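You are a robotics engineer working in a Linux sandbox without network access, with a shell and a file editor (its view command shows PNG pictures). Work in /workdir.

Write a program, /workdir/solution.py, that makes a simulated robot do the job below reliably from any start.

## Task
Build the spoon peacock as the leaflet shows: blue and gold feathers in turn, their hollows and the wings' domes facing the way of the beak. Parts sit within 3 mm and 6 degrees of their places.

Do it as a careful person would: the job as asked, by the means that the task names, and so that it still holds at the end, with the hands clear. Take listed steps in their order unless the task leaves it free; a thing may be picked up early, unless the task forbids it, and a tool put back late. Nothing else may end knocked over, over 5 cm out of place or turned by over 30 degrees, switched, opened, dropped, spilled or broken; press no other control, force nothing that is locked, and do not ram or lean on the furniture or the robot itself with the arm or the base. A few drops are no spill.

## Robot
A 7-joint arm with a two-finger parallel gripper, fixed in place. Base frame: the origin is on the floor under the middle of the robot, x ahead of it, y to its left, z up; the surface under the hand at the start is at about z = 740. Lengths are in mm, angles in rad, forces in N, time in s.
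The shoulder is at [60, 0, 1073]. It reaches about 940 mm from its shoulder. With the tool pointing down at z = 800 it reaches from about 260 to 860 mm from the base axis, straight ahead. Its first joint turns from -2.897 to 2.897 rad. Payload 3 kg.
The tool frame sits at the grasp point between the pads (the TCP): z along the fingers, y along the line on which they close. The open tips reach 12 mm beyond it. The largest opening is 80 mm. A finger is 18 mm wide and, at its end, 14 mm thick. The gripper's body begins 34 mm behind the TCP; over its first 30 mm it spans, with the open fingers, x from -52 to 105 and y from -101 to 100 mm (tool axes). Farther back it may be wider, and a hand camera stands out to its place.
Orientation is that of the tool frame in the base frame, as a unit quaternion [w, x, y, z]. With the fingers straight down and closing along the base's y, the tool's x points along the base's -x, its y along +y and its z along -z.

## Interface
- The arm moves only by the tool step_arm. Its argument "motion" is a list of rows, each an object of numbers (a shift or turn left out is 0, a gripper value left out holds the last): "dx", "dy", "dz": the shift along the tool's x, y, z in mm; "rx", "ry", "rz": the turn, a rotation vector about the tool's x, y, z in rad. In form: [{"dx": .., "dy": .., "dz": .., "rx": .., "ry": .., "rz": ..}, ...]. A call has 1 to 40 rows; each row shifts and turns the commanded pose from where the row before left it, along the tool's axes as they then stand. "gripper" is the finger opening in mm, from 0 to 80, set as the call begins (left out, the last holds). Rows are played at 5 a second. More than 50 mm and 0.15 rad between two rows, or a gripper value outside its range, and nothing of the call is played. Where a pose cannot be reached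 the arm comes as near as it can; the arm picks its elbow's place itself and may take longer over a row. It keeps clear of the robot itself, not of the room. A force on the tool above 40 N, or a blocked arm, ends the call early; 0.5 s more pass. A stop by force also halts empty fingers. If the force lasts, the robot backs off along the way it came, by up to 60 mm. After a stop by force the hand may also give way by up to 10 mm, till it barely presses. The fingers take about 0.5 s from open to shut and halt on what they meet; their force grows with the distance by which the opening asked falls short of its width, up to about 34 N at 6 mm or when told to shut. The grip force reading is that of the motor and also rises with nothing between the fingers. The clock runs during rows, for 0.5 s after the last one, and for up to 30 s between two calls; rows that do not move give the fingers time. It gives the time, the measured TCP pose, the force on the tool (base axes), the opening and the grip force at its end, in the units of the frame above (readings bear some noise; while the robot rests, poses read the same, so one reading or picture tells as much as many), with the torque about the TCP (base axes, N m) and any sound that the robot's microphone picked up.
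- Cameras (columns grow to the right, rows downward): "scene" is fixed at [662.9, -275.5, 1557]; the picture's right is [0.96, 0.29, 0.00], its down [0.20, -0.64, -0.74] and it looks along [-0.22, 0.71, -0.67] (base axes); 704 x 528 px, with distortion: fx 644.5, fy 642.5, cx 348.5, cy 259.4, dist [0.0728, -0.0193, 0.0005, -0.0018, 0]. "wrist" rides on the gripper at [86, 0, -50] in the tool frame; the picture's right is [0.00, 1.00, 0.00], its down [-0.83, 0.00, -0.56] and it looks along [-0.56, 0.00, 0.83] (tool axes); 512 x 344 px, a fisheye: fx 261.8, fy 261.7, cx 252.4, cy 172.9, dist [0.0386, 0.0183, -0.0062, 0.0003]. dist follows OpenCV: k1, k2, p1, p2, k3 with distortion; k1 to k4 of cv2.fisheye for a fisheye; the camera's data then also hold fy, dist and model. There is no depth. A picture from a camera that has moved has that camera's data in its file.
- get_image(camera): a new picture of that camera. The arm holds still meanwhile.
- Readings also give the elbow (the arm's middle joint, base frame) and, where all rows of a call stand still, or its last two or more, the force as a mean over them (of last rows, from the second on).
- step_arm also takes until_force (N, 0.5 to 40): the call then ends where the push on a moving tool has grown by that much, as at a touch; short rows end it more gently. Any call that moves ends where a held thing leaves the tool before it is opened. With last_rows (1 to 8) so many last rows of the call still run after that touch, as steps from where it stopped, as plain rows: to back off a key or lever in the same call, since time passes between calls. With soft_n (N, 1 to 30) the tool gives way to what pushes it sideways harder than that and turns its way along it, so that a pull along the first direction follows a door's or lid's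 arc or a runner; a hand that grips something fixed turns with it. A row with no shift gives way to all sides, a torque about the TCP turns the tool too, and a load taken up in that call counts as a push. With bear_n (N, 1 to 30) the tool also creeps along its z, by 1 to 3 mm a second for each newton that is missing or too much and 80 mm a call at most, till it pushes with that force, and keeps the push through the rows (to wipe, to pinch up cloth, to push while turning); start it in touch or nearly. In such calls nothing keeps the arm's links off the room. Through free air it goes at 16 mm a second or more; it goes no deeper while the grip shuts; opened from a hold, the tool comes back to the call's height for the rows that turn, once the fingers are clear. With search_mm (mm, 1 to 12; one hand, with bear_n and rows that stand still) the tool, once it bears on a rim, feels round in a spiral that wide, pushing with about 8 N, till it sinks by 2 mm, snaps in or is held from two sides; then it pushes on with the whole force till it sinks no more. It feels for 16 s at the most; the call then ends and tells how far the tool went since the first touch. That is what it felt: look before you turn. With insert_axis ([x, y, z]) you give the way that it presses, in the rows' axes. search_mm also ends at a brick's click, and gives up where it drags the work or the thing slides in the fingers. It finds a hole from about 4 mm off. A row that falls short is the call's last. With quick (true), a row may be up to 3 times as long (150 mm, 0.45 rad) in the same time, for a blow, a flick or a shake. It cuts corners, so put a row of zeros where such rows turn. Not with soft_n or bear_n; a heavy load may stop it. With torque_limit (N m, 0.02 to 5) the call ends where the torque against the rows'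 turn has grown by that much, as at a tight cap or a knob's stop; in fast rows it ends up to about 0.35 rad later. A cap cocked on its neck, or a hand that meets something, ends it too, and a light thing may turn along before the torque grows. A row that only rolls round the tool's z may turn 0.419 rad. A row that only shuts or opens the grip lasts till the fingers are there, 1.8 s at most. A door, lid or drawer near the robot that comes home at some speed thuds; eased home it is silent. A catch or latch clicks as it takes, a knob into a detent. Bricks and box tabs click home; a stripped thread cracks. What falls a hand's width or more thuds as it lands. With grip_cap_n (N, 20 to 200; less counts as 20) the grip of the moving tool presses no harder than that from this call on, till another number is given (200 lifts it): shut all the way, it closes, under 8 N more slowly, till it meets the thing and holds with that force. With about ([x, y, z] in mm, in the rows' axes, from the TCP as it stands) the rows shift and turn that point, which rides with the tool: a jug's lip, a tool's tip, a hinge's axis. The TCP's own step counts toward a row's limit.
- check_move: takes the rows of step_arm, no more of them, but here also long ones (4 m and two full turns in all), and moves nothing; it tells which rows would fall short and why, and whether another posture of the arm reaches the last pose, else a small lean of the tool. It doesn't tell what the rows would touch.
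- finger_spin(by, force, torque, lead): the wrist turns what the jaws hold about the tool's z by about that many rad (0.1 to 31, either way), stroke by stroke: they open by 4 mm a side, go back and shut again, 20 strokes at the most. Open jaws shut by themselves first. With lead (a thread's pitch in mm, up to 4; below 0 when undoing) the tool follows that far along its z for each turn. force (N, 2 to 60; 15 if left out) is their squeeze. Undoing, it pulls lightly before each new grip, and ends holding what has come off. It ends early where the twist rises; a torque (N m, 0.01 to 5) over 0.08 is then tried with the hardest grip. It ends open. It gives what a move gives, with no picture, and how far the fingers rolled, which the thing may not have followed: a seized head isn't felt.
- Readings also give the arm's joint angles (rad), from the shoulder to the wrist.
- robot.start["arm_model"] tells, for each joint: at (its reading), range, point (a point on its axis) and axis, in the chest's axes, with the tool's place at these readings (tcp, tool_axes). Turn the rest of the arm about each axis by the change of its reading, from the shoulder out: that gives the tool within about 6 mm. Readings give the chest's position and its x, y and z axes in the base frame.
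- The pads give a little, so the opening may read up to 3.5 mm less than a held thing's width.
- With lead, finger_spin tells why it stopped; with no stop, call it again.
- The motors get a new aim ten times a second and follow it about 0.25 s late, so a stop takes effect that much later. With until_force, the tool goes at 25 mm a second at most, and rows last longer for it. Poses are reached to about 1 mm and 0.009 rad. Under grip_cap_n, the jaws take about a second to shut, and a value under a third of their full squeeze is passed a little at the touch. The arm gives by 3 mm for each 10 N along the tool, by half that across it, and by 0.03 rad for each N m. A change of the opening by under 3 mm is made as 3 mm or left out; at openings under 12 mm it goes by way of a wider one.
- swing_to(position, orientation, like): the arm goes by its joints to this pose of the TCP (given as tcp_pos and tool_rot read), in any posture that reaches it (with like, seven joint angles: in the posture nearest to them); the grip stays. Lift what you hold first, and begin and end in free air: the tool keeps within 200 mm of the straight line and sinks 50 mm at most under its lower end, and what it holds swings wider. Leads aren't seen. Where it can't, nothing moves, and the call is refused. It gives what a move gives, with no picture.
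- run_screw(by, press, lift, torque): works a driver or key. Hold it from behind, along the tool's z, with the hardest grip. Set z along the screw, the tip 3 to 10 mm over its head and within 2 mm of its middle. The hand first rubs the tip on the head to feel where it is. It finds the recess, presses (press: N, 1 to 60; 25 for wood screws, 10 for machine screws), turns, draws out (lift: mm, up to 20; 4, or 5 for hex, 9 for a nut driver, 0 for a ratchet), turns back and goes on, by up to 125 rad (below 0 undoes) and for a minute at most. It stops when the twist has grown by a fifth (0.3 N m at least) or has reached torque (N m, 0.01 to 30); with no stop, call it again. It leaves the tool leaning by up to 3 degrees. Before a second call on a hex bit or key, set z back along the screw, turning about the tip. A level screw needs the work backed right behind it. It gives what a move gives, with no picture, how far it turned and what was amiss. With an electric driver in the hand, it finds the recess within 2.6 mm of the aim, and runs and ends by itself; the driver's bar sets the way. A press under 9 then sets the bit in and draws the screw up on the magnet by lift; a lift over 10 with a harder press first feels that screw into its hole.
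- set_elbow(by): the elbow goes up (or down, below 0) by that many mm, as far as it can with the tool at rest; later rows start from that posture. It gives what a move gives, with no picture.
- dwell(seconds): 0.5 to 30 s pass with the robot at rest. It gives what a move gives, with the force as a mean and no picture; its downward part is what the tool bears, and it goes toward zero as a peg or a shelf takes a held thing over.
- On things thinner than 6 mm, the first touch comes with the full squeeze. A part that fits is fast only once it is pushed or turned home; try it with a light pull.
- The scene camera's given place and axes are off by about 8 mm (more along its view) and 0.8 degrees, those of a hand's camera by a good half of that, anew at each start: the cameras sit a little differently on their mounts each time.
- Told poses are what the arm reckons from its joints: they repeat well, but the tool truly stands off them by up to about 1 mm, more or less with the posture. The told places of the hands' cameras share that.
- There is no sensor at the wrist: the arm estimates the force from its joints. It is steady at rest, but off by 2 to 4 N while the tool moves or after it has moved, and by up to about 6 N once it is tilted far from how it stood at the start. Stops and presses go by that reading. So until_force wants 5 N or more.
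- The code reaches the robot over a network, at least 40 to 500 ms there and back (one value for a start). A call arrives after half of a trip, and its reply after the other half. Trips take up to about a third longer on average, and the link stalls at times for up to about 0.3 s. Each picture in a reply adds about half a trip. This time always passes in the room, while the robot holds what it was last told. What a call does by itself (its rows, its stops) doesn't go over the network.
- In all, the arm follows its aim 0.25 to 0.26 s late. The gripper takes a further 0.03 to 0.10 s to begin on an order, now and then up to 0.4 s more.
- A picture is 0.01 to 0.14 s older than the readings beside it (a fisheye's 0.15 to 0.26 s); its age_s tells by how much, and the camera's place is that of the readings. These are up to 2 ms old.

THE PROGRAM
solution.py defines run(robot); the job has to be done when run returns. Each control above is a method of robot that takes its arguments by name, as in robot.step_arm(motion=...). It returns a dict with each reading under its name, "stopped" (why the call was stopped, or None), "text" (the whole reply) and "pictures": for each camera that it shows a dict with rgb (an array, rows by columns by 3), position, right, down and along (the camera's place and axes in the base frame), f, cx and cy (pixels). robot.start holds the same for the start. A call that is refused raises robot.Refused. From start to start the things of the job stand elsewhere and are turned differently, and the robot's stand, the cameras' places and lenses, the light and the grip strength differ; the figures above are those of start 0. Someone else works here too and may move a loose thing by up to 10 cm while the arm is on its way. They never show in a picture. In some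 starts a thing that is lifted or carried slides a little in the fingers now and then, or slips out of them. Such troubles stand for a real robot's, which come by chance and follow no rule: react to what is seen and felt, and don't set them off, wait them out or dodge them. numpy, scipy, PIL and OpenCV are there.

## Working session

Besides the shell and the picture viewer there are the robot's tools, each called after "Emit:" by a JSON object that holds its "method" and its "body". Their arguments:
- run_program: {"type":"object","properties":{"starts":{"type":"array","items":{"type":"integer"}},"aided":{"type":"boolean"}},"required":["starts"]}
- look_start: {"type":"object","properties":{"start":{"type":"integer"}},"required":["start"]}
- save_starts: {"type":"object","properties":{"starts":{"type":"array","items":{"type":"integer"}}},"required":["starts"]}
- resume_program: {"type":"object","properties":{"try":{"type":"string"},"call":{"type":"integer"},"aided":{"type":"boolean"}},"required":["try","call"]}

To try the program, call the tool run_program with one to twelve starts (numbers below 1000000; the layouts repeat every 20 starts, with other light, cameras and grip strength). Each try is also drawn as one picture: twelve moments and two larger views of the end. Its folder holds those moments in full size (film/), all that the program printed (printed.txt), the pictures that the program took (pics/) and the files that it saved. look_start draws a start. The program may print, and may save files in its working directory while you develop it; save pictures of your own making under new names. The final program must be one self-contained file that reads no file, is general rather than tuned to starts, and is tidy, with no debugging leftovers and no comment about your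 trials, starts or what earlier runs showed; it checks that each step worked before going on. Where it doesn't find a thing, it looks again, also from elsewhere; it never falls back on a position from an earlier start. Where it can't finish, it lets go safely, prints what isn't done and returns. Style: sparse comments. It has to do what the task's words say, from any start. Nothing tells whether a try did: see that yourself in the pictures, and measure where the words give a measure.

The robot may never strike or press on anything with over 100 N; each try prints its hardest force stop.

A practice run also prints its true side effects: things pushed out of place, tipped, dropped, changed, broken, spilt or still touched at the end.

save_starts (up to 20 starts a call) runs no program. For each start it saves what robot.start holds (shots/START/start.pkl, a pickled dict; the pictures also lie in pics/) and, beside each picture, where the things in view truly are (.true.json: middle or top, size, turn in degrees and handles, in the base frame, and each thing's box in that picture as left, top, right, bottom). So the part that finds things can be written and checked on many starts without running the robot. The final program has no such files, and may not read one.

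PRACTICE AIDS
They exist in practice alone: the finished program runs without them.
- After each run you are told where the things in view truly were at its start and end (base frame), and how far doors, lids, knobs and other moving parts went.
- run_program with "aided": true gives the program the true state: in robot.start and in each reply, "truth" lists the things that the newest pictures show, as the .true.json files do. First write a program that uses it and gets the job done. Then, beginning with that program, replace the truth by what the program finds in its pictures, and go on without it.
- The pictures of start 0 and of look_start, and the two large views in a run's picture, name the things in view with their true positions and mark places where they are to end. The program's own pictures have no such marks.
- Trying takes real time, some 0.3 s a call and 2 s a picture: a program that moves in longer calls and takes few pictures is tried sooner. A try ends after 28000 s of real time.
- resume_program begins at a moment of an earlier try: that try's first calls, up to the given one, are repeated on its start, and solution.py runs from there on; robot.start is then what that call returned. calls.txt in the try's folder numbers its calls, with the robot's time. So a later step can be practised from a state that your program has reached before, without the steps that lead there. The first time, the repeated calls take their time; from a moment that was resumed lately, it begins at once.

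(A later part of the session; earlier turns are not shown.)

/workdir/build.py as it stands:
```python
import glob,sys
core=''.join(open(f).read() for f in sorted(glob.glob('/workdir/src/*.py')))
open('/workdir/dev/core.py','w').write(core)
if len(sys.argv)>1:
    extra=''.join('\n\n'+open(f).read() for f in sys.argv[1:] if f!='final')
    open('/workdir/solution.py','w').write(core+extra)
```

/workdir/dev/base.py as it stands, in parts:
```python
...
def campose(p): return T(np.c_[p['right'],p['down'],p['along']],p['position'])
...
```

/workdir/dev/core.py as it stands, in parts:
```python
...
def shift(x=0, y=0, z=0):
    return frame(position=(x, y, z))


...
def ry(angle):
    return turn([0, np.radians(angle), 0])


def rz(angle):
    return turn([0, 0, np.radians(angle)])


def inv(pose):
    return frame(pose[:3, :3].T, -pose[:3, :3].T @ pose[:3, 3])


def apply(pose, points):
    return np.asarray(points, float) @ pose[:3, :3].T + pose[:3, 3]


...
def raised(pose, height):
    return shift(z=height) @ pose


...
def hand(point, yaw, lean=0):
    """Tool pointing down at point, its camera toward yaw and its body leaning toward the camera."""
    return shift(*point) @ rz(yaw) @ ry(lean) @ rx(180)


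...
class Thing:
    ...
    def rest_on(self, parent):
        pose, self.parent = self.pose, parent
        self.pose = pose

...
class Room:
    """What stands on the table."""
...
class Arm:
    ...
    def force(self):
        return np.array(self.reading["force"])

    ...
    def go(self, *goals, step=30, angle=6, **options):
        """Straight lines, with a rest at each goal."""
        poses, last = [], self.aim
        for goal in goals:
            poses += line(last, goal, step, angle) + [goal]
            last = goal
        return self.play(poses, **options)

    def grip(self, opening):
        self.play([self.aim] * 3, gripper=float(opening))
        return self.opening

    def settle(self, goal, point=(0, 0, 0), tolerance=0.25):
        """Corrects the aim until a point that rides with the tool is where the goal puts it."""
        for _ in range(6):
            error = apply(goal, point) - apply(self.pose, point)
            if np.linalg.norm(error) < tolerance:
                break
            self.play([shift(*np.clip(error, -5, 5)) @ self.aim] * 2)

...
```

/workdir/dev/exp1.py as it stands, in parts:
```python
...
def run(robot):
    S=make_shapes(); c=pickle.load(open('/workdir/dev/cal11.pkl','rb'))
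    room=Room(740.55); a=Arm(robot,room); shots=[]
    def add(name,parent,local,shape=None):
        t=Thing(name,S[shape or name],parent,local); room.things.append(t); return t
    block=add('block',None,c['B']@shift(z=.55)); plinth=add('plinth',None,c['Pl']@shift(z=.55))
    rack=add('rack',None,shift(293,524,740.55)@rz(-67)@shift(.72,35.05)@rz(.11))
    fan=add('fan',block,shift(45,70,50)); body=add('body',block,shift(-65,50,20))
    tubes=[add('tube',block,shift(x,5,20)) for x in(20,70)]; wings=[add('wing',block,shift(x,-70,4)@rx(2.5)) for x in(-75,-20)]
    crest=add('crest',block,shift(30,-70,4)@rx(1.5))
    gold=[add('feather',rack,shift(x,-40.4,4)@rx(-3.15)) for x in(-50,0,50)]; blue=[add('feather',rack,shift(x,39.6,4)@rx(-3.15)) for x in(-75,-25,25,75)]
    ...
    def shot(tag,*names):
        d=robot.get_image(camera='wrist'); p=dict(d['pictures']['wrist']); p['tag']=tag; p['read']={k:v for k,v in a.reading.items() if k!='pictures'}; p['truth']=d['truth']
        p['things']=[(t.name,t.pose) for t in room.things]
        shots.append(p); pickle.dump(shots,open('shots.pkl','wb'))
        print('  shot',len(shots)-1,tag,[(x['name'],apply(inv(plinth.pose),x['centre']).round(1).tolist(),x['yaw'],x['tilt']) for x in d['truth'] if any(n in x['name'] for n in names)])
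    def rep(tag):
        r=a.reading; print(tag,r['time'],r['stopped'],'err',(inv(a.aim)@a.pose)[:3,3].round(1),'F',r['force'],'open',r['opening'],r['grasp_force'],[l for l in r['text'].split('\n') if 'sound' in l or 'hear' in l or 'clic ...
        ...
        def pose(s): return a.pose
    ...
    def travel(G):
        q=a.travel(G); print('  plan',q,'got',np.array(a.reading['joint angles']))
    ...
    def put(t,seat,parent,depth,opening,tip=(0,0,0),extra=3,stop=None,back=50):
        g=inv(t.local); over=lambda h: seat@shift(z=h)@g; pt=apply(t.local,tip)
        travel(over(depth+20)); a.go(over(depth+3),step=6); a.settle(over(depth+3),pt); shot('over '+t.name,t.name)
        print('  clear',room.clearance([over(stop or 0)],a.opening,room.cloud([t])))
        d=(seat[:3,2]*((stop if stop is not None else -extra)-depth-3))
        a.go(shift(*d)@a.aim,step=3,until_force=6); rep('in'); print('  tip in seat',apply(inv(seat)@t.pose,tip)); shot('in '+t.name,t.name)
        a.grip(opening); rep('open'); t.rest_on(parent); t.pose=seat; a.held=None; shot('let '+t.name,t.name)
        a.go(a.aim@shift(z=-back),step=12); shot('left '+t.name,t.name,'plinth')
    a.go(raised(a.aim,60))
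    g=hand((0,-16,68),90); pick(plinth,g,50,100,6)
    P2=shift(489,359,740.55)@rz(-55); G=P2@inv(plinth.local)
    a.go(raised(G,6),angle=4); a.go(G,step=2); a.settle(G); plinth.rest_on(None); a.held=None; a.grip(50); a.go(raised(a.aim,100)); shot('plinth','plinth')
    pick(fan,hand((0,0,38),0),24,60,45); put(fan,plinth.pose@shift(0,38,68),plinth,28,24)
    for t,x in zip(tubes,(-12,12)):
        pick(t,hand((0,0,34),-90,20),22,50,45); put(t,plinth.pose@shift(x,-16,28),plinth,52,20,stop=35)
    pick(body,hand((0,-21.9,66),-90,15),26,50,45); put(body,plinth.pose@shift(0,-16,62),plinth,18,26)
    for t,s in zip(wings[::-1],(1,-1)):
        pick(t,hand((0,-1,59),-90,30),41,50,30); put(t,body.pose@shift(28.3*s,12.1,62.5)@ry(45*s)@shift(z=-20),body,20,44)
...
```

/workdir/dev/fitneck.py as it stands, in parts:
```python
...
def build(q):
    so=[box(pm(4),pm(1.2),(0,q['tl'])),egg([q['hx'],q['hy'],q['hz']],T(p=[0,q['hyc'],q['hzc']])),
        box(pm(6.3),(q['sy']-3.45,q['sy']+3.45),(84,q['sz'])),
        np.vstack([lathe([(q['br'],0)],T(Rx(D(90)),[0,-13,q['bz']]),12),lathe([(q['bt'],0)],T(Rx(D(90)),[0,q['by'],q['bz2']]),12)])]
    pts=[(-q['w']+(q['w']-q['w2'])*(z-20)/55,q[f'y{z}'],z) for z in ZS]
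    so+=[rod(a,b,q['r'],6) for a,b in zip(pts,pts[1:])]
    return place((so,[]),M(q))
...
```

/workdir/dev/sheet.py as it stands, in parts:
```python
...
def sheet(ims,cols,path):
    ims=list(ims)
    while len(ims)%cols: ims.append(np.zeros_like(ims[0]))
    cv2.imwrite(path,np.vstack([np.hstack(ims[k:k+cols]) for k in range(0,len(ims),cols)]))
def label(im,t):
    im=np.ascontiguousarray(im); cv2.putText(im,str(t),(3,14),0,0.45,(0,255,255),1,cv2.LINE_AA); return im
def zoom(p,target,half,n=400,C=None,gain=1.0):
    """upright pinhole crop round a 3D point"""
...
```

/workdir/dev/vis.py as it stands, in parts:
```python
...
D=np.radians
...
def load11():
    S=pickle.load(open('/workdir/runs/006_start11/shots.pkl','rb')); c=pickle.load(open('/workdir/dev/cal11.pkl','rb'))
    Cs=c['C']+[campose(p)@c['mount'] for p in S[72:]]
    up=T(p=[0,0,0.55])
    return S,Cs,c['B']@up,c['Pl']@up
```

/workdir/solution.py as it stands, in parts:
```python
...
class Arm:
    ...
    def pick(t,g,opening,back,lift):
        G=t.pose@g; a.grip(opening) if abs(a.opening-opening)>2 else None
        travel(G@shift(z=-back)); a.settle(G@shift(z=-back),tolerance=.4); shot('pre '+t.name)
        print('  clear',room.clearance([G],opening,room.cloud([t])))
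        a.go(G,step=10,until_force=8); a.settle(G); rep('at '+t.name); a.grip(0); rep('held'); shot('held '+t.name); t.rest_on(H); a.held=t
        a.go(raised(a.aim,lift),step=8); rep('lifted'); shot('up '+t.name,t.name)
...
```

View /workdir/runs/010_start11/film.png

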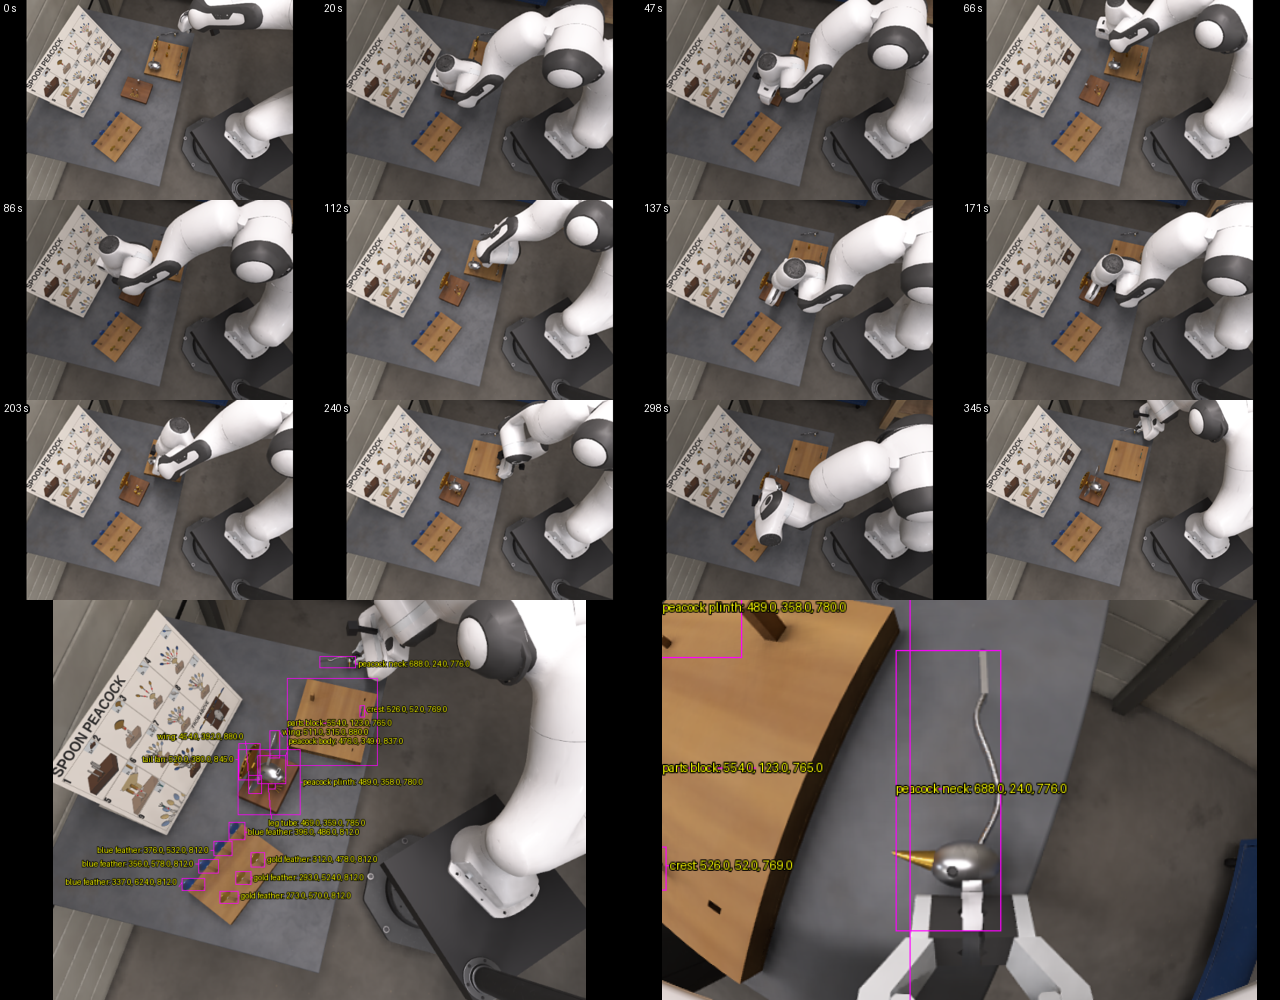

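```bash
cd /workdir; cat > dev/l10.py <<'EOF'
import sys; sys.path.insert(0,'/workdir/dev')
from shapefit import *
S=pickle.load(open('/workdir/runs/010_start11/shots.pkl','rb')); cal=pickle.load(open('/workdir/dev/cal11.pkl','rb'))
C=[campose(p)@cal['mount'] for p in S]
P=T(Rz(D(-55)),[489,358.5,740.55])
EOF
python - <<'EOF'
exec(open('/workdir/dev/l10.py').read())
ims=[label(zoom(S[i],app(P,[0,38,75]),60,400,C[i],1.6),f"{i} {S[i]['tag']}") for i in (3,7,8,10,14,17,24,31)]
sheet(ims,4,'v/a.png')
EOF
```

```text
(no output)
```

View /workdir/v/a.png

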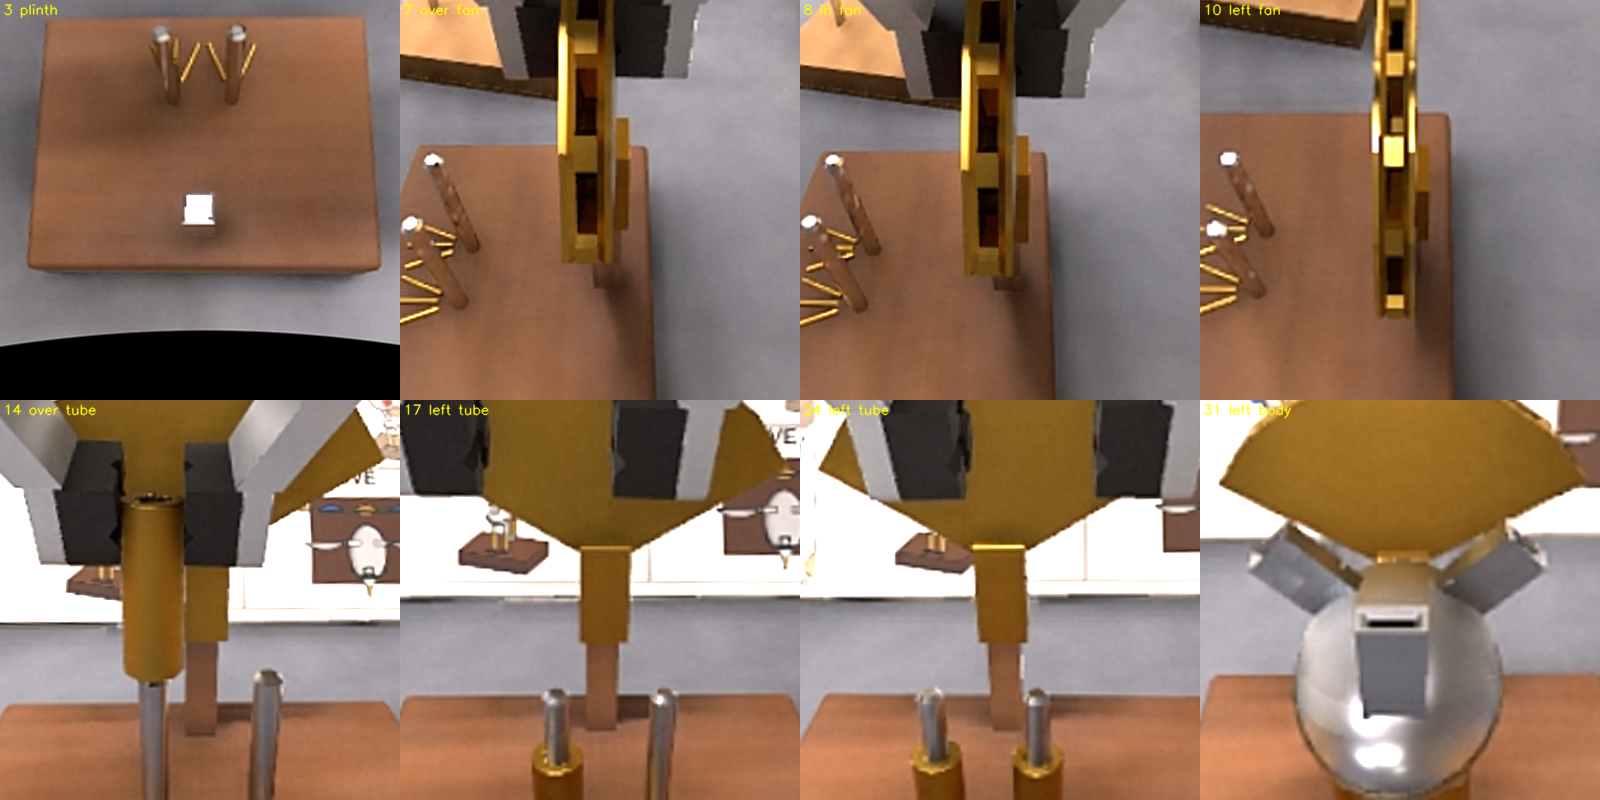

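```bash
cd /workdir; python - <<'EOF'
exec(open('/workdir/dev/l10.py').read())
S6,C6,B,Pl=load11()
print([(i,p['tag']) for i,p in enumerate(S6) if i>=66])
sheet([label(S6[i]['rgb'][::-1,::-1,::-1],i) for i in range(72,84)],4,'v/a.png')
print([x for p in S6[70:] for x in (p['truth'] or []) if 'leaf' in x['name']][:1])
print([x for x in S[10]['truth'] if 'fan' in x['name']],[x for x in S[4]['truth'] if 'fan' in x['name']])
EOF
grep -n "" runs/010_start11/calls.txt | sed -n 45,75p
```

```text
[(66, 'plinth 270 88 145'), (67, 'plinth 225 88 145'), (68, 'plinth 225 72 135'), (69, 'plinth 225 40 130'), (70, 'plinth 190 40 130'), (71, 'plinth 260 40 130'), (72, 'neck 135 56 115'), (73, 'neck 180 56 115'), (74, 'neck 225 56 115'), (75, 'neck 225 88 135'), (76, 'neck 180 88 135'), (77, 'feather 160 56 130'), (78, 'feather 203 56 130'), (79, 'feather 248 56 130'), (80, 'feather 293 56 130'), (81, 'feather 248 88 145'), (82, 'feather 203 88 145'), (83, 'feather 203 35 130')]
[]
[{'name': 'tail fan', 'centre': [521.0, 380.0, 845.0], 'size': [97.0, 15.0, 82.0], 'yaw': -55.0, 'tilt': 0, 'foot_top_z': [804.0, 886.0]}] [{'name': 'tail fan', 'centre': [635.0, 140.0, 803.0], 'size': [97.0, 15.0, 82.0], 'yaw': -45.0, 'tilt': 0, 'foot_top_z': [762.0, 844.0]}]
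45:45 67.9 s step_arm
46:46 69.0 s step_arm
47:47 70.2 s step_arm
48:48 71.4 s step_arm
49:49 72.9 s step_arm
50:50 73.2 s get_image
51:51 75.4 s step_arm
52:52 75.7 s get_image
53:53 81.2 s step_arm
54:54 82.8 s step_arm
55:55 84.0 s step_arm
56:56 85.1 s step_arm
57:57 86.3 s step_arm
58:58 87.4 s step_arm
59:59 88.5 s step_arm
60:60 89.7 s step_arm
61:61 89.9 s get_image
62:62 91.7 s step_arm
63:63 91.9 s get_image
64:64 93.6 s step_arm
65:65 93.8 s get_image
66:66 95.9 s step_arm
67:67 96.2 s get_image
68:68 100.1 s step_arm
69:69 101.2 s step_arm
70:70 101.5 s get_image
71:71 104.7 s step_arm
72:72 105.9 s step_arm
73:73 107.1 s step_arm
74:74 108.3 s step_arm
75:75 109.4 s step_arm
```

View /workdir/v/a.png

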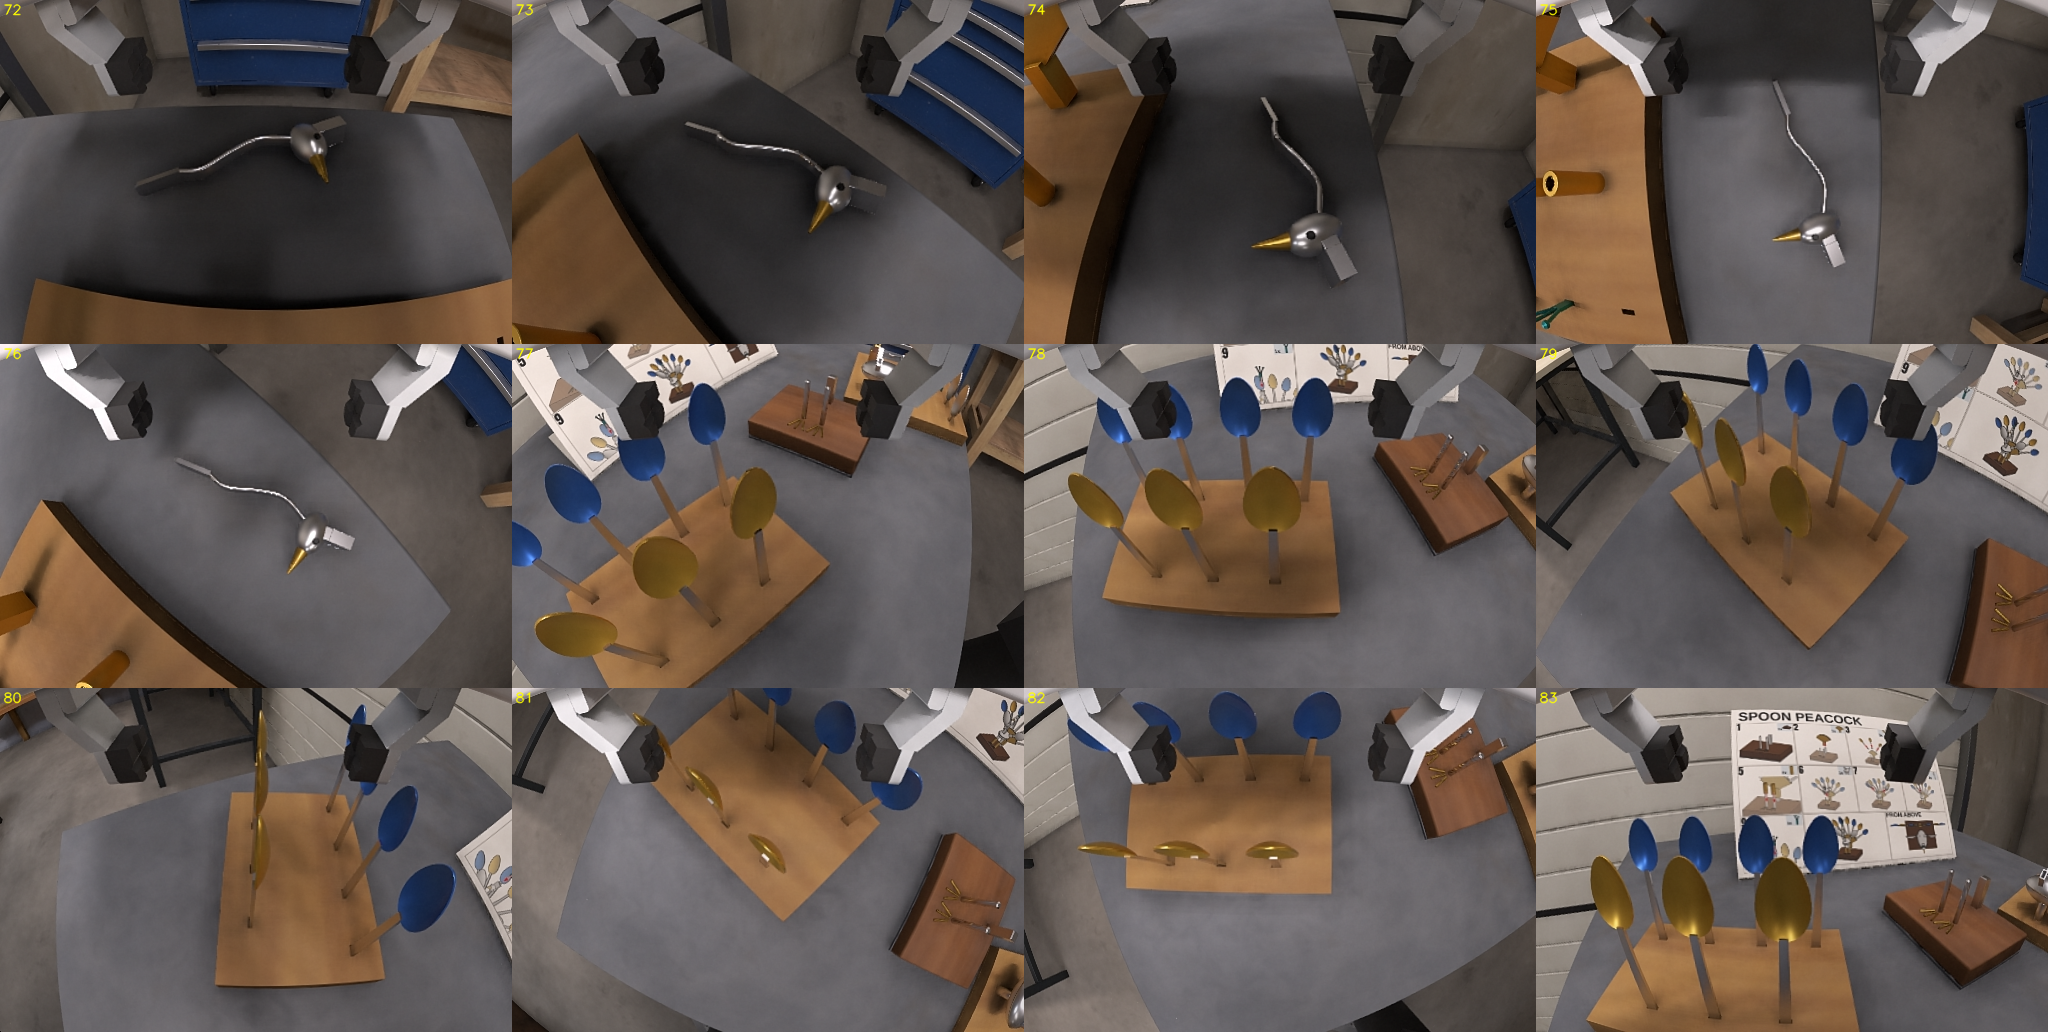

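```bash
cd /workdir; python - <<'EOF'
s=open('dev/exp1.py').read()
head=s[:s.index("    a.go(raised(a.aim,60))\n    g=hand((0,-16,68)")]
head=head.replace("    room=Room(740.55);","    robot.start={**pickle.load(open('/workdir/shots/11/start.pkl','rb')),**robot.start}\n    room=Room(740.55);")
open('dev/exphead.py','w').write(head)
EOF
cat > dev/exp2.py <<'EOF'
    plinth.pose=shift(489,358.5,740.55)@rz(-55)
    fan.parent=H; fan.local=inv(hand((0,0,38),0)); a.held=fan
    z0=a.pose[2,3]
    for k in range(8):
        a.go(raised(a.aim,-1),step=1); rep('push'); print(a.pose[2,3]-z0,a.reading['moment'])
        if a.force[2]>18: break
    a.go(raised(a.aim,-25),step=3,until_force=8); rep('more'); print(a.pose[2,3]-z0); shot('x','fan')
    a.grip(24); shot('x','fan'); a.go(raised(a.aim,60)); fan.rest_on(plinth); a.held=None
    for yaw in (-90,):
        travel(plinth.pose@hand((-60,60,230),yaw,20)); shot('leaflet')
        travel(plinth.pose@hand((0,-20,130),yaw,30)); shot('front')
EOF
cat dev/exphead.py dev/exp2.py > dev/exp.py; python build.py dev/exp.py
```

```text
(no output)
```

Emit:
{"method": "resume_program", "body": {"try": "010_start11", "call": 62, "aided": true}}

```text
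start 11: the program ran to its end; ended at 118 s after 17 calls; force stops 0; side effects: none; picture: runs/011_start11/film.png
truly, at the start (base frame, mm): peacock plinth middle [484.0, 347.0, 780.0], turned -139.0 degrees; tail fan middle [635.0, 140.0, 803.0], turned -45.0 degrees; blue feather middle [337.0, 624.0, 812.0], turned -67.0 degrees; gold feather middle [273.0, 570.0, 812.0], turned -67.0 degrees; blue feather middle [356.0, 578.0, 812.0], turned -67.0 degrees; gold feather middle [293.0, 524.0, 812.0], turned -67.0 degrees; blue feather middle [376.0, 532.0, 812.0], turned -67.0 degrees; gold feather middle [312.0, 478.0, 812.0], turned -67.0 degrees; blue feather middle [396.0, 486.0, 812.0], turned -67.0 degrees; leg tube middle [571.0, 112.0, 777.0], turned -45.0 degrees; leg tube middle [606.0, 76.0, 777.0], turned -45.0 degrees; peacock body middle [543.0, 204.0, 795.0], turned -45.0 degrees; wing middle [447.0, 123.0, 785.0], turned -45.0 degrees; wing middle [486.0, 84.0, 785.0], turned -45.0 degrees; peacock neck middle [682.0, 23.0, 747.0], turned 177.0 degrees; crest middle [524.0, 51.0, 769.0], turned -45.0 degrees
truly, at the end (base frame, mm): peacock plinth middle [490.0, 359.0, 780.0], turned -55.0 degrees; tail fan middle [521.0, 381.0, 837.0], turned -55.0 degrees; blue feather middle [337.0, 624.0, 812.0], turned -67.0 degrees; gold feather middle [273.0, 570.0, 812.0], turned -67.0 degrees; blue feather middle [356.0, 578.0, 812.0], turned -67.0 degrees; gold feather middle [293.0, 524.0, 812.0], turned -67.0 degrees; blue feather middle [376.0, 532.0, 812.0], turned -67.0 degrees; gold feather middle [312.0, 478.0, 812.0], turned -67.0 degrees; blue feather middle [396.0, 486.0, 812.0], turned -67.0 degrees; leg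 tube middle [606.0, 76.0, 777.0], turned -45.0 degrees; peacock body middle [544.0, 204.0, 795.0], turned -45.0 degrees; peacock neck middle [682.0, 23.0, 747.0], turned 177.0 degrees; parts block middle [554.0, 123.0, 765.0], turned -45.0 degrees; feather block middle [324.0, 537.0, 750.0], turned -67.0 degrees; leaflet middle [698.0, 531.0, 873.0], turned -54.0 degrees
push 93.2 None err [ 0.1 -0.1 -1. ] F [0.9, 0.8, 0.9] open 7.6 22.7 []
0.0 [-0.14, -0.01, 0.04]
push 94.4 None err [ 0.1 -0.1 -2. ] F [0.6, 0.6, 3.9] open 7.6 23.1 []
0.0 [-0.13, 0.02, 0.03]
push 95.5 None err [ 0.  -0.1 -3. ] F [0.5, 0.4, 5.7] open 7.6 23.1 []
0.0 [-0.14, 0.0, 0.04]
push 96.7 None err [ 0.  -0.2 -4. ] F [0.0, 0.0, 7.9] open 7.6 22.9 []
0.0 [-0.17, 0.04, 0.04]
push 97.8 None err [ 0.1 -0.3 -5. ] F [-0.6, -0.5, 10.2] open 7.6 23.0 []
0.0 [-0.2, 0.1, 0.04]
push 99.0 None err [-0.  -0.5 -5.6] F [-0.7, -0.5, 11.3] open 7.6 23.2 []
-0.39999999999997726 [-0.2, 0.09, 0.05]
push 100.4 None err [-0.5 -0.5 -5.6] F [0.1, -1.7, 12.9] open 7.6 23.0 []
-1.3999999999999773 [-0.25, 0.09, 0.05]
push 101.6 None err [-0.2 -0.9 -5.9] F [-0.9, -1.0, 13.6] open 7.6 23.5 []
-2.1000000000000227 [-0.21, 0.11, 0.04]
more 103.4 stopped in row 4: the force on the tool changed by as much as was asked; the commanded pose now lies on the row's line, as far along as the tool got err [0. 0. 0.] F [-0.5, -0.2, -3.9] open 7.6 23.7 []
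-8.700000000000045
  shot 0 x [('tail fan', [-0.1, 39.1, 96.5], -55.0, 0)]
  shot 1 x [('tail fan', [-0.1, 39.1, 96.5], -55.0, 0)]
  plan [ 0.79  0.33 -0.    1.89 -0.02  0.91  0.2 ] got [ 0.54  0.24  0.25  2.15 -0.27  0.43  0.39]
  shot 2 leaflet []
  plan [ 0.7   0.29 -0.    2.26 -0.    0.59  0.1 ] got [ 1.26  0.42 -0.77  2.38 -1.28 -0.29  1.35]
  shot 3 front []
```

```bash
cd /workdir; python - <<'EOF'
import sys; sys.path.insert(0,'/workdir/dev')
from shapefit import *
S=pickle.load(open('/workdir/runs/011_start11/shots.pkl','rb'))
sheet([cv2.resize(S[i]['rgb'][::-1,::-1,::-1],None,fx=2,fy=2,interpolation=cv2.INTER_CUBIC) for i in (2,3)],2,'v/a.png')
EOF
cat > dev/exp2.py <<'EOF'
    plinth.pose=shift(489,358.5,740.55)@rz(-55)
    fan.parent=H; fan.local=inv(hand((0,0,38),0)); a.held=fan
    z0=a.pose[2,3]
    for k in range(26):
        a.go(raised(a.aim,-1.5),step=1.5); rep('push'); print(round(a.pose[2,3]-z0,1),a.reading['moment'])
        if a.force[2]>30: break
    shot('x','fan'); a.go(a.pose)
    a.grip(24); shot('x','fan'); a.go(raised(a.aim,60)); fan.rest_on(plinth); a.held=None
    travel(plinth.pose@hand((0,-10,110),-90,30)); shot('front')
EOF
cat dev/exphead.py dev/exp2.py > dev/exp.py; python build.py dev/exp.py
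```

```text
(no output)
```

View /workdir/v/a.png

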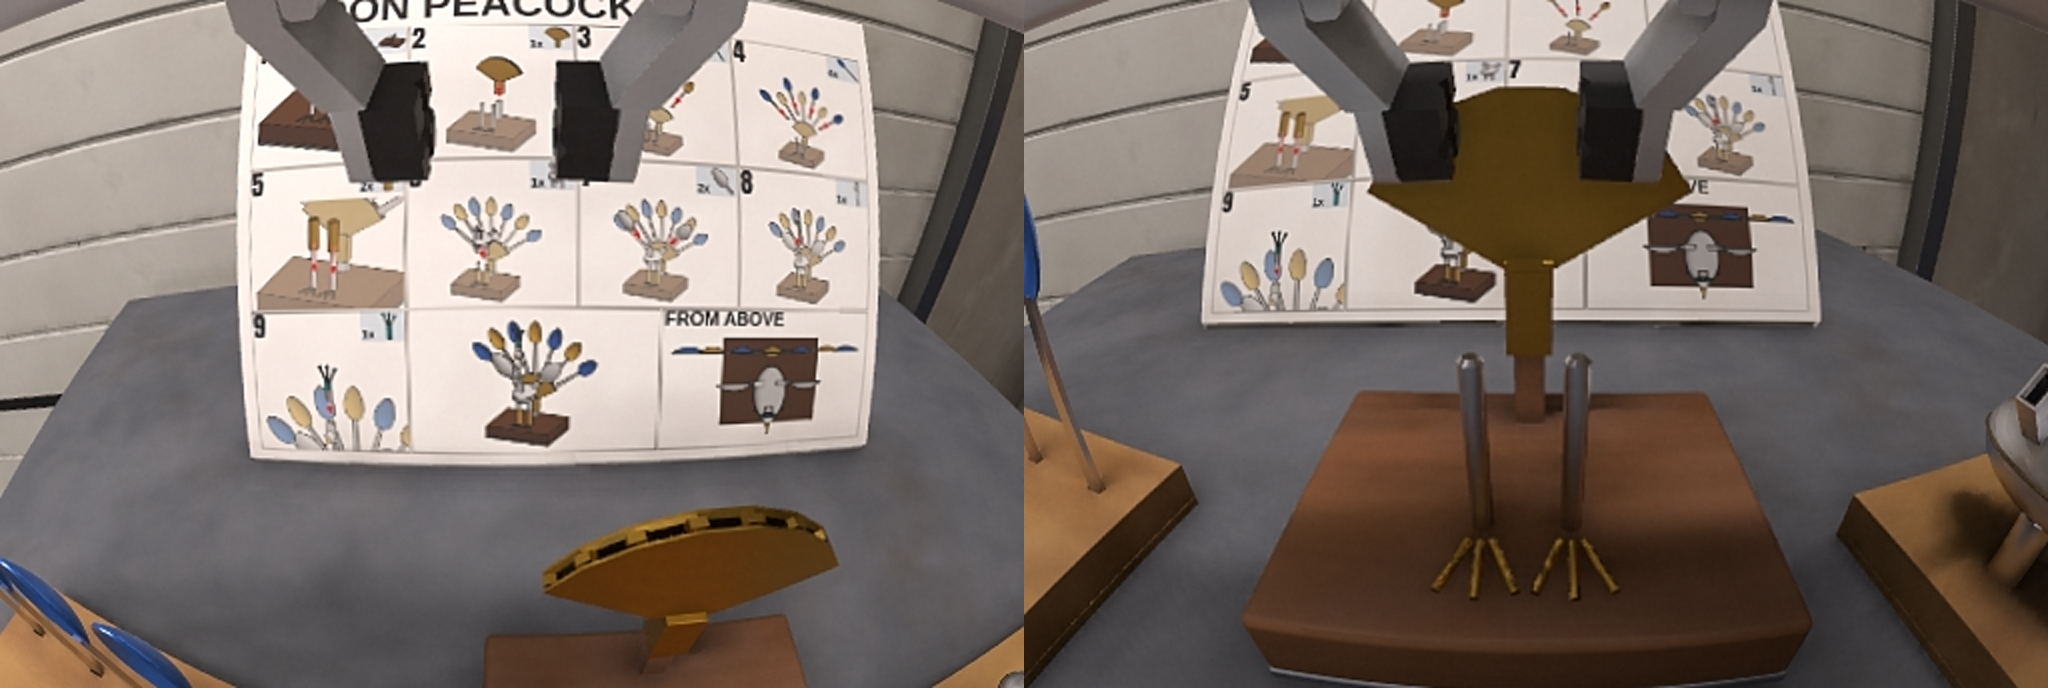

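Emit:
{"method": "resume_program", "body": {"try": "010_start11", "call": 62, "aided": true}}

```text
start 11: the program ran to its end; ended at 134 s after 33 calls; force stops 1, the hardest at 40 N; side effects: none; picture: runs/012_start11/film.png
truly, at the start (base frame, mm): peacock plinth middle [484.0, 347.0, 780.0], turned -139.0 degrees; tail fan middle [635.0, 140.0, 803.0], turned -45.0 degrees; blue feather middle [337.0, 624.0, 812.0], turned -67.0 degrees; gold feather middle [273.0, 570.0, 812.0], turned -67.0 degrees; blue feather middle [356.0, 578.0, 812.0], turned -67.0 degrees; gold feather middle [293.0, 524.0, 812.0], turned -67.0 degrees; blue feather middle [376.0, 532.0, 812.0], turned -67.0 degrees; gold feather middle [312.0, 478.0, 812.0], turned -67.0 degrees; blue feather middle [396.0, 486.0, 812.0], turned -67.0 degrees; leg tube middle [571.0, 112.0, 777.0], turned -45.0 degrees; leg tube middle [606.0, 76.0, 777.0], turned -45.0 degrees; peacock body middle [543.0, 204.0, 795.0], turned -45.0 degrees; wing middle [447.0, 123.0, 785.0], turned -45.0 degrees; wing middle [486.0, 84.0, 785.0], turned -45.0 degrees; peacock neck middle [682.0, 23.0, 747.0], turned 177.0 degrees; crest middle [524.0, 51.0, 769.0], turned -45.0 degrees
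truly, at the end (base frame, mm): peacock plinth middle [490.0, 359.0, 780.0], turned -55.0 degrees; tail fan middle [521.0, 382.0, 821.0], turned -55.0 degrees; blue feather middle [337.0, 624.0, 812.0], turned -67.0 degrees; gold feather middle [273.0, 570.0, 812.0], turned -67.0 degrees; blue feather middle [356.0, 578.0, 812.0], turned -67.0 degrees; gold feather middle [293.0, 524.0, 812.0], turned -67.0 degrees; blue feather middle [376.0, 532.0, 812.0], turned -67.0 degrees; gold feather middle [312.0, 478.0, 812.0], turned -67.0 degrees; blue feather middle [396.0, 486.0, 812.0], turned -67.0 degrees; leg tube middle [571.0, 112.0, 777.0], turned -45.0 degrees; leg tube middle [606.0, 76.0, 777.0], turned -45.0 degrees; peacock body middle [544.0, 204.0, 795.0], turned -45.0 degrees; peacock neck middle [682.0, 23.0, 747.0], turned 177.0 degrees; parts block middle [554.0, 123.0, 765.0], turned -45.0 degrees; feather block middle [324.0, 537.0, 750.0], turned -67.0 degrees; leaflet middle [698.0, 531.0, 873.0], turned -54.0 degrees
4]
push 99.2 None err [-0.3 -1.  -5.8] F [-1.7, -1.5, 12.8] open 7.6 22.4 []
-3.2 [-0.14, -0.02, -0.06]
push 100.4 None err [-0.2 -0.9 -6.1] F [-1.7, -1.7, 13.2] open 7.6 23.0 []
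-4.4 [-0.06, 0.07, -0.06]
push 101.6 None err [-0.2 -1.1 -5.9] F [-2.2, -2.1, 13.6] open 7.6 23.6 []
-6.1 [-0.04, 0.07, -0.05]
push 102.9 None err [-0.2 -1.  -7.4] F [-1.9, -0.8, 15.9] open 7.6 23.0 []
-6.1 [0.01, 0.03, -0.06]
push 104.1 None err [-0.2 -1.3 -8.8] F [-2.8, -2.3, 18.3] open 7.6 22.7 []
-6.2 [-0.08, 0.12, -0.1]
push 105.2 None err [-0.6 -0.7 -8.6] F [-1.4, -2.1, 17.9] open 7.6 23.1 []
-7.9 [-0.05, -0.02, 0.0]
push 106.4 None err [-0.7 -1.2 -9.2] F [-3.0, -3.1, 18.8] open 7.6 23.0 []
-8.8 [-0.09, 0.1, -0.06]
push 107.5 None err [-0.3 -0.9 -8.9] F [-2.6, -2.3, 18.2] open 7.6 23.1 []
-10.6 [-0.06, 0.15, -0.11]
push 108.7 None err [-0.2 -0.6 -8.6] F [-1.9, -2.0, 17.5] open 7.6 22.7 []
-12.4 [-0.05, 0.22, -0.11]
push 109.8 None err [-0.3 -0.9 -9.1] F [-3.5, -3.5, 18.3] open 7.6 23.4 []
-13.4 [-0.11, 0.22, -0.17]
push 111.0 None err [-0.3 -0.9 -8.1] F [-1.9, -2.1, 17.4] open 7.6 22.8 []
-15.9 [-0.03, 0.32, -0.2]
push 112.2 None err [-0.3 -1.  -8.3] F [-2.1, -3.7, 17.9] open 7.6 23.0 []
-17.2 [-0.08, 0.36, -0.19]
push 113.3 None err [-0.6 -0.6 -8.9] F [-1.3, -2.5, 17.6] open 7.6 23.4 []
-18.1 [-0.02, 0.35, -0.15]
push 114.5 None err [-0.6 -0.7 -8.7] F [-1.5, -2.4, 16.8] open 7.6 22.9 []
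-19.8 [-0.03, 0.34, -0.24]
push 115.6 None err [-0.7 -0.8 -8.5] F [-1.9, -3.1, 17.4] open 7.6 23.1 []
-21.5 [-0.08, 0.26, -0.15]
push 116.8 None err [-0.7 -0.6 -8.7] F [-2.1, -2.9, 17.8] open 7.6 23.6 []
-22.8 [-0.05, 0.22, -0.07]
push 117.9 None err [-0.6 -0.5 -9.3] F [-2.1, -2.7, 17.6] open 7.6 23.0 []
-23.7 [-0.13, 0.18, -0.06]
push 119.1 None err [-0.8 -0.6 -9.2] F [-1.9, -2.4, 17.7] open 7.6 23.0 []
-25.3 [-0.06, 0.04, 0.0]
push 120.2 None err [ -0.9  -0.6 -10.7] F [-2.9, -3.2, 20.5] open 7.6 23.0 []
-25.3 [-0.06, 0.09, -0.02]
push 121.4 None err [ -0.8  -0.6 -12.2] F [-4.8, -4.7, 25.3] open 7.6 22.8 []
-25.3 [-0.08, 0.12, -0.04]
push 122.6 stopped in row 2: the force on the tool passed its limit at 40 N (the readings are from after the stop); the commanded pose is now the measured one err [0. 0. 0.] F [0.3, -0.4, 0.9] open 7.6 22.8 []
-27.5 [0.07, -0.08, 0.07]
  shot 0 x [('tail fan', [-0.9, 39.7, 80.5], -55.0, 0)]
  shot 1 x [('tail fan', [-0.9, 39.7, 80.5], -55.0, 0)]
  plan [ 0.7   0.37 -0.    2.21  0.    0.6   0.09] got [ 1.14  0.45 -0.59  2.43 -0.83 -0.3   0.92]
  shot 2 front []
```

```bash
cd /workdir
cat > dev/exp2.py <<'EOF'
    plinth.pose=shift(489.6,359.3,740.55)@rz(-55)
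    fan.parent=H; fan.local=inv(hand((0,0,38),0)); a.held=fan
    z0=a.pose[2,3]
    a.go(raised(a.aim,-40),step=1.5,until_force=24); rep('home'); print(a.pose[2,3]-z0)
    a.grip(24); a.go(raised(a.aim,60)); fan.rest_on(plinth); fan.local=shift(0,38,68); a.held=None; shot('fan','fan','plinth')
    travel(plinth.pose@hand((0,20,130),-90,0)); shot('fan front')
    travel(plinth.pose@hand((10,38,145),0,-10)); shot('fan side')
    def push(t,seat,limit):
        for k in range(14):
            a.go(shift(*(seat[:3,2]*-1.5))@a.aim,step=1.5); f=a.force@seat[:3,2]; print('   push',apply(inv(seat)@t.pose,(0,0,0)),round(f,1))
            if f>limit: break
        a.go(a.pose)
    def put2(t,seat,parent,depth,opening,limit):
        g=inv(t.local); over=lambda h: seat@shift(z=h)@g; pt=t.local[:3,3]
        travel(over(depth+20)); shot('near '+t.name); a.go(over(depth+3),step=6); a.settle(over(depth+3),pt); shot('over '+t.name,t.name)
        a.go(shift(*(seat[:3,2]*-50))@a.aim,step=2,until_force=6); rep('in'); z=apply(inv(seat)@t.pose,(0,0,0)); print('  tip in seat',z); shot('in '+t.name,t.name)
        if z[2]>depth-4: print('missed'); return False
        push(t,seat,limit); shot('pushed',t.name,'plinth')
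        a.grip(opening); t.rest_on(parent); a.held=None; shot('let '+t.name,t.name)
        a.go(a.aim@shift(z=-50),step=12); shot('left '+t.name,t.name,'plinth'); return True
    for t,ang,yaw in ((gold[1],0,0),(gold[0],-36,0),(blue[3],54,180)):
        pick(t,hand((0,2.5,116),yaw),24,60,30)
        a.go(raised(a.aim,120)); shot('f3','feather')
        if not put2(t,fan.pose@ry(ang)@shift(z=30),fan,24,24,20): break
EOF
cat dev/exphead.py dev/exp2.py > dev/exp.py; python build.py dev/exp.py
```

```text
(no output)
```

Emit:
{"method": "resume_program", "body": {"try": "010_start11", "call": 62, "aided": true}}

```text
start 11: the program ran to its end; ended at 155 s after 41 calls; force stops 0; side effects: peacock feather is still touched; picture: runs/013_start11/film.png
truly, at the start (base frame, mm): peacock plinth middle [484.0, 347.0, 780.0], turned -139.0 degrees; tail fan middle [635.0, 140.0, 803.0], turned -45.0 degrees; blue feather middle [337.0, 624.0, 812.0], turned -67.0 degrees; gold feather middle [273.0, 570.0, 812.0], turned -67.0 degrees; blue feather middle [356.0, 578.0, 812.0], turned -67.0 degrees; gold feather middle [293.0, 524.0, 812.0], turned -67.0 degrees; blue feather middle [376.0, 532.0, 812.0], turned -67.0 degrees; gold feather middle [312.0, 478.0, 812.0], turned -67.0 degrees; blue feather middle [396.0, 486.0, 812.0], turned -67.0 degrees; leg tube middle [571.0, 112.0, 777.0], turned -45.0 degrees; leg tube middle [606.0, 76.0, 777.0], turned -45.0 degrees; peacock body middle [543.0, 204.0, 795.0], turned -45.0 degrees; wing middle [447.0, 123.0, 785.0], turned -45.0 degrees; wing middle [486.0, 84.0, 785.0], turned -45.0 degrees; peacock neck middle [682.0, 23.0, 747.0], turned 177.0 degrees; crest middle [524.0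, 51.0, 769.0], turned -45.0 degrees
truly, at the end (base frame, mm): peacock plinth middle [490.0, 359.0, 780.0], turned -55.0 degrees; tail fan middle [521.0, 382.0, 821.0], turned -55.0 degrees; blue feather middle [337.0, 624.0, 812.0], turned -67.0 degrees; gold feather middle [273.0, 570.0, 812.0], turned -67.0 degrees; blue feather middle [356.0, 578.0, 812.0], turned -67.0 degrees; gold feather middle [523.0, 383.0, 930.0], turned -56.0 degrees; blue feather middle [376.0, 532.0, 812.0], turned -67.0 degrees; gold feather middle [312.0, 478.0, 812.0], turned -67.0 degrees; blue feather middle [396.0, 486.0, 812.0], turned -67.0 degrees; peacock body middle [544.0, 204.0, 795.0], turned -45.0 degrees; wing middle [448.0, 123.0, 785.0], turned -45.0 degrees; wing middle [487.0, 84.0, 785.0], turned -45.0 degrees; peacock neck middle [682.0, 23.0, 747.0], turned 177.0 degrees; leaflet middle [698.0, 531.0, 873.0], turned -54.0 degrees; feather block middle [324.0, 537.0, 750.0], turned -67.0 degrees; parts block middle [554.0, 123.0, 765.0], turned -45.0 degrees
0.43  0.35  2.02 -0.45  0.79 -1.15]
  shot 2 fan side []
  plan [ 1.14  0.28  0.    2.12  0.02  0.73 -0.86] got [ 0.6   0.35  0.56  2.08 -0.2   0.82 -0.69]
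  shot 3 pre feather []
  clear [10.48]
at feather 132.4 None err [0.2 0.5 0.6] F [0.3, 0.3, -0.6] open 23.6 0.0 []
held 133.9 None err [0.3 0.6 0.5] F [0.1, 0.2, -0.6] open 6.5 23.0 []
  shot 4 held feather []
lifted 136.1 None err [0.1 0.8 0.5] F [0.0, 0.2, -0.4] open 6.5 22.9 []
  shot 5 up feather [('blue feather', [-304.4, 26.8, 71.5], -67.0, 3), ('gold feather', [-296.8, -56.6, 71.5], -67.0, 3), ('blue feather', [-255.8, 16.0, 71.5], -67.0, 3), ('gold feather', [-247.7, -66.6, 100.5], -67.0, 4), ('blue feather', [-206.6, 6.0, 71.5], -67.0, 3), ('gold feather', [-199.1, -77.4, 71.5], -67.0, 3), ('blue feather', [-157.5, -4.0, 71.5], -67.0, 3), ('feather block', [-240.5, -33.7, 9.5], -67.0, 0)]
  shot 6 f3 [('blue feather', [-304.4, 26.8, 71.5], -67.0, 3), ('gold feather', [-296.8, -56.6, 71.5], -67.0, 3), ('blue feather', [-255.8, 16.0, 71.5], -67.0, 3), ('gold feather', [-246.9, -67.2, 221.5], -67.0, 4), ('blue feather', [-206.6, 6.0, 71.5], -67.0, 3), ('gold feather', [-199.1, -77.4, 71.5], -67.0, 3), ('blue feather', [-157.5, -4.0, 71.5], -67.0, 3), ('feather block', [-240.5, -33.7, 9.5], -67.0, 0)]
  plan [ 0.69  0.21  0.    2.   -0.    0.89 -1.48] got [ 0.27  0.25  0.44  1.97 -0.13  0.95 -1.39]
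  shot 7 near feather []
  shot 8 over feather [('blue feather', [-304.4, 26.8, 71.5], -67.0, 3), ('gold feather', [-296.8, -56.6, 71.5], -67.0, 3), ('blue feather', [-255.8, 16.0, 71.5], -67.0, 3), ('gold feather', [0.6, 40.4, 192.5], -56.0, 1), ('blue feather', [-206.6, 6.0, 71.5], -67.0, 3), ('gold feather', [-199.1, -77.4, 71.5], -67.0, 3), ('blue feather', [-157.5, -4.0, 71.5], -67.0, 3), ('feather block', [-240.5, -33.7, 9.5], -67.0, 0)]
in 154.4 stopped in row 5: the force on the tool changed by as much as was asked; the commanded pose now lies on the row's line, as far along as the tool got err [0. 0. 0.] F [-0.3, 0.2, 2.0] open 6.5 23.1 []
  tip in seat [ 0.08  0.84 24.07]
  shot 9 in feather [('blue feather', [-304.4, 26.8, 71.5], -67.0, 3), ('gold feather', [-296.8, -56.6, 71.5], -67.0, 3), ('blue feather', [-255.8, 16.0, 71.5], -67.0, 3), ('gold feather', [-0.3, 41.0, 189.5], -56.0, 2), ('blue feather', [-206.6, 6.0, 71.5], -67.0, 3), ('gold feather', [-199.1, -77.4, 71.5], -67.0, 3), ('blue feather', [-157.5, -4.0, 71.5], -67.0, 3), ('feather block', [-240.5, -33.7, 9.5], -67.0, 0)]
missed
```

```bash
cd /workdir; python - <<'EOF'
import sys; sys.path.insert(0,'/workdir/dev')
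from shapefit import *
S=pickle.load(open('/workdir/runs/013_start11/shots.pkl','rb'));S2=pickle.load(open('/workdir/runs/010_start11/shots.pkl','rb'))
f=lambda p:label(cv2.resize(p['rgb'][::-1,::-1,::-1][:,150:370],None,fx=1.5,fy=1.5,interpolation=cv2.INTER_CUBIC),p['tag'])
sheet([f(S[i]) for i in (3,4,5,6,7,8)]+[f(S2[i]) for i in (13,28,32,34,35,48)],6,'v/a.png')
EOF
```

```text
(no output)
```

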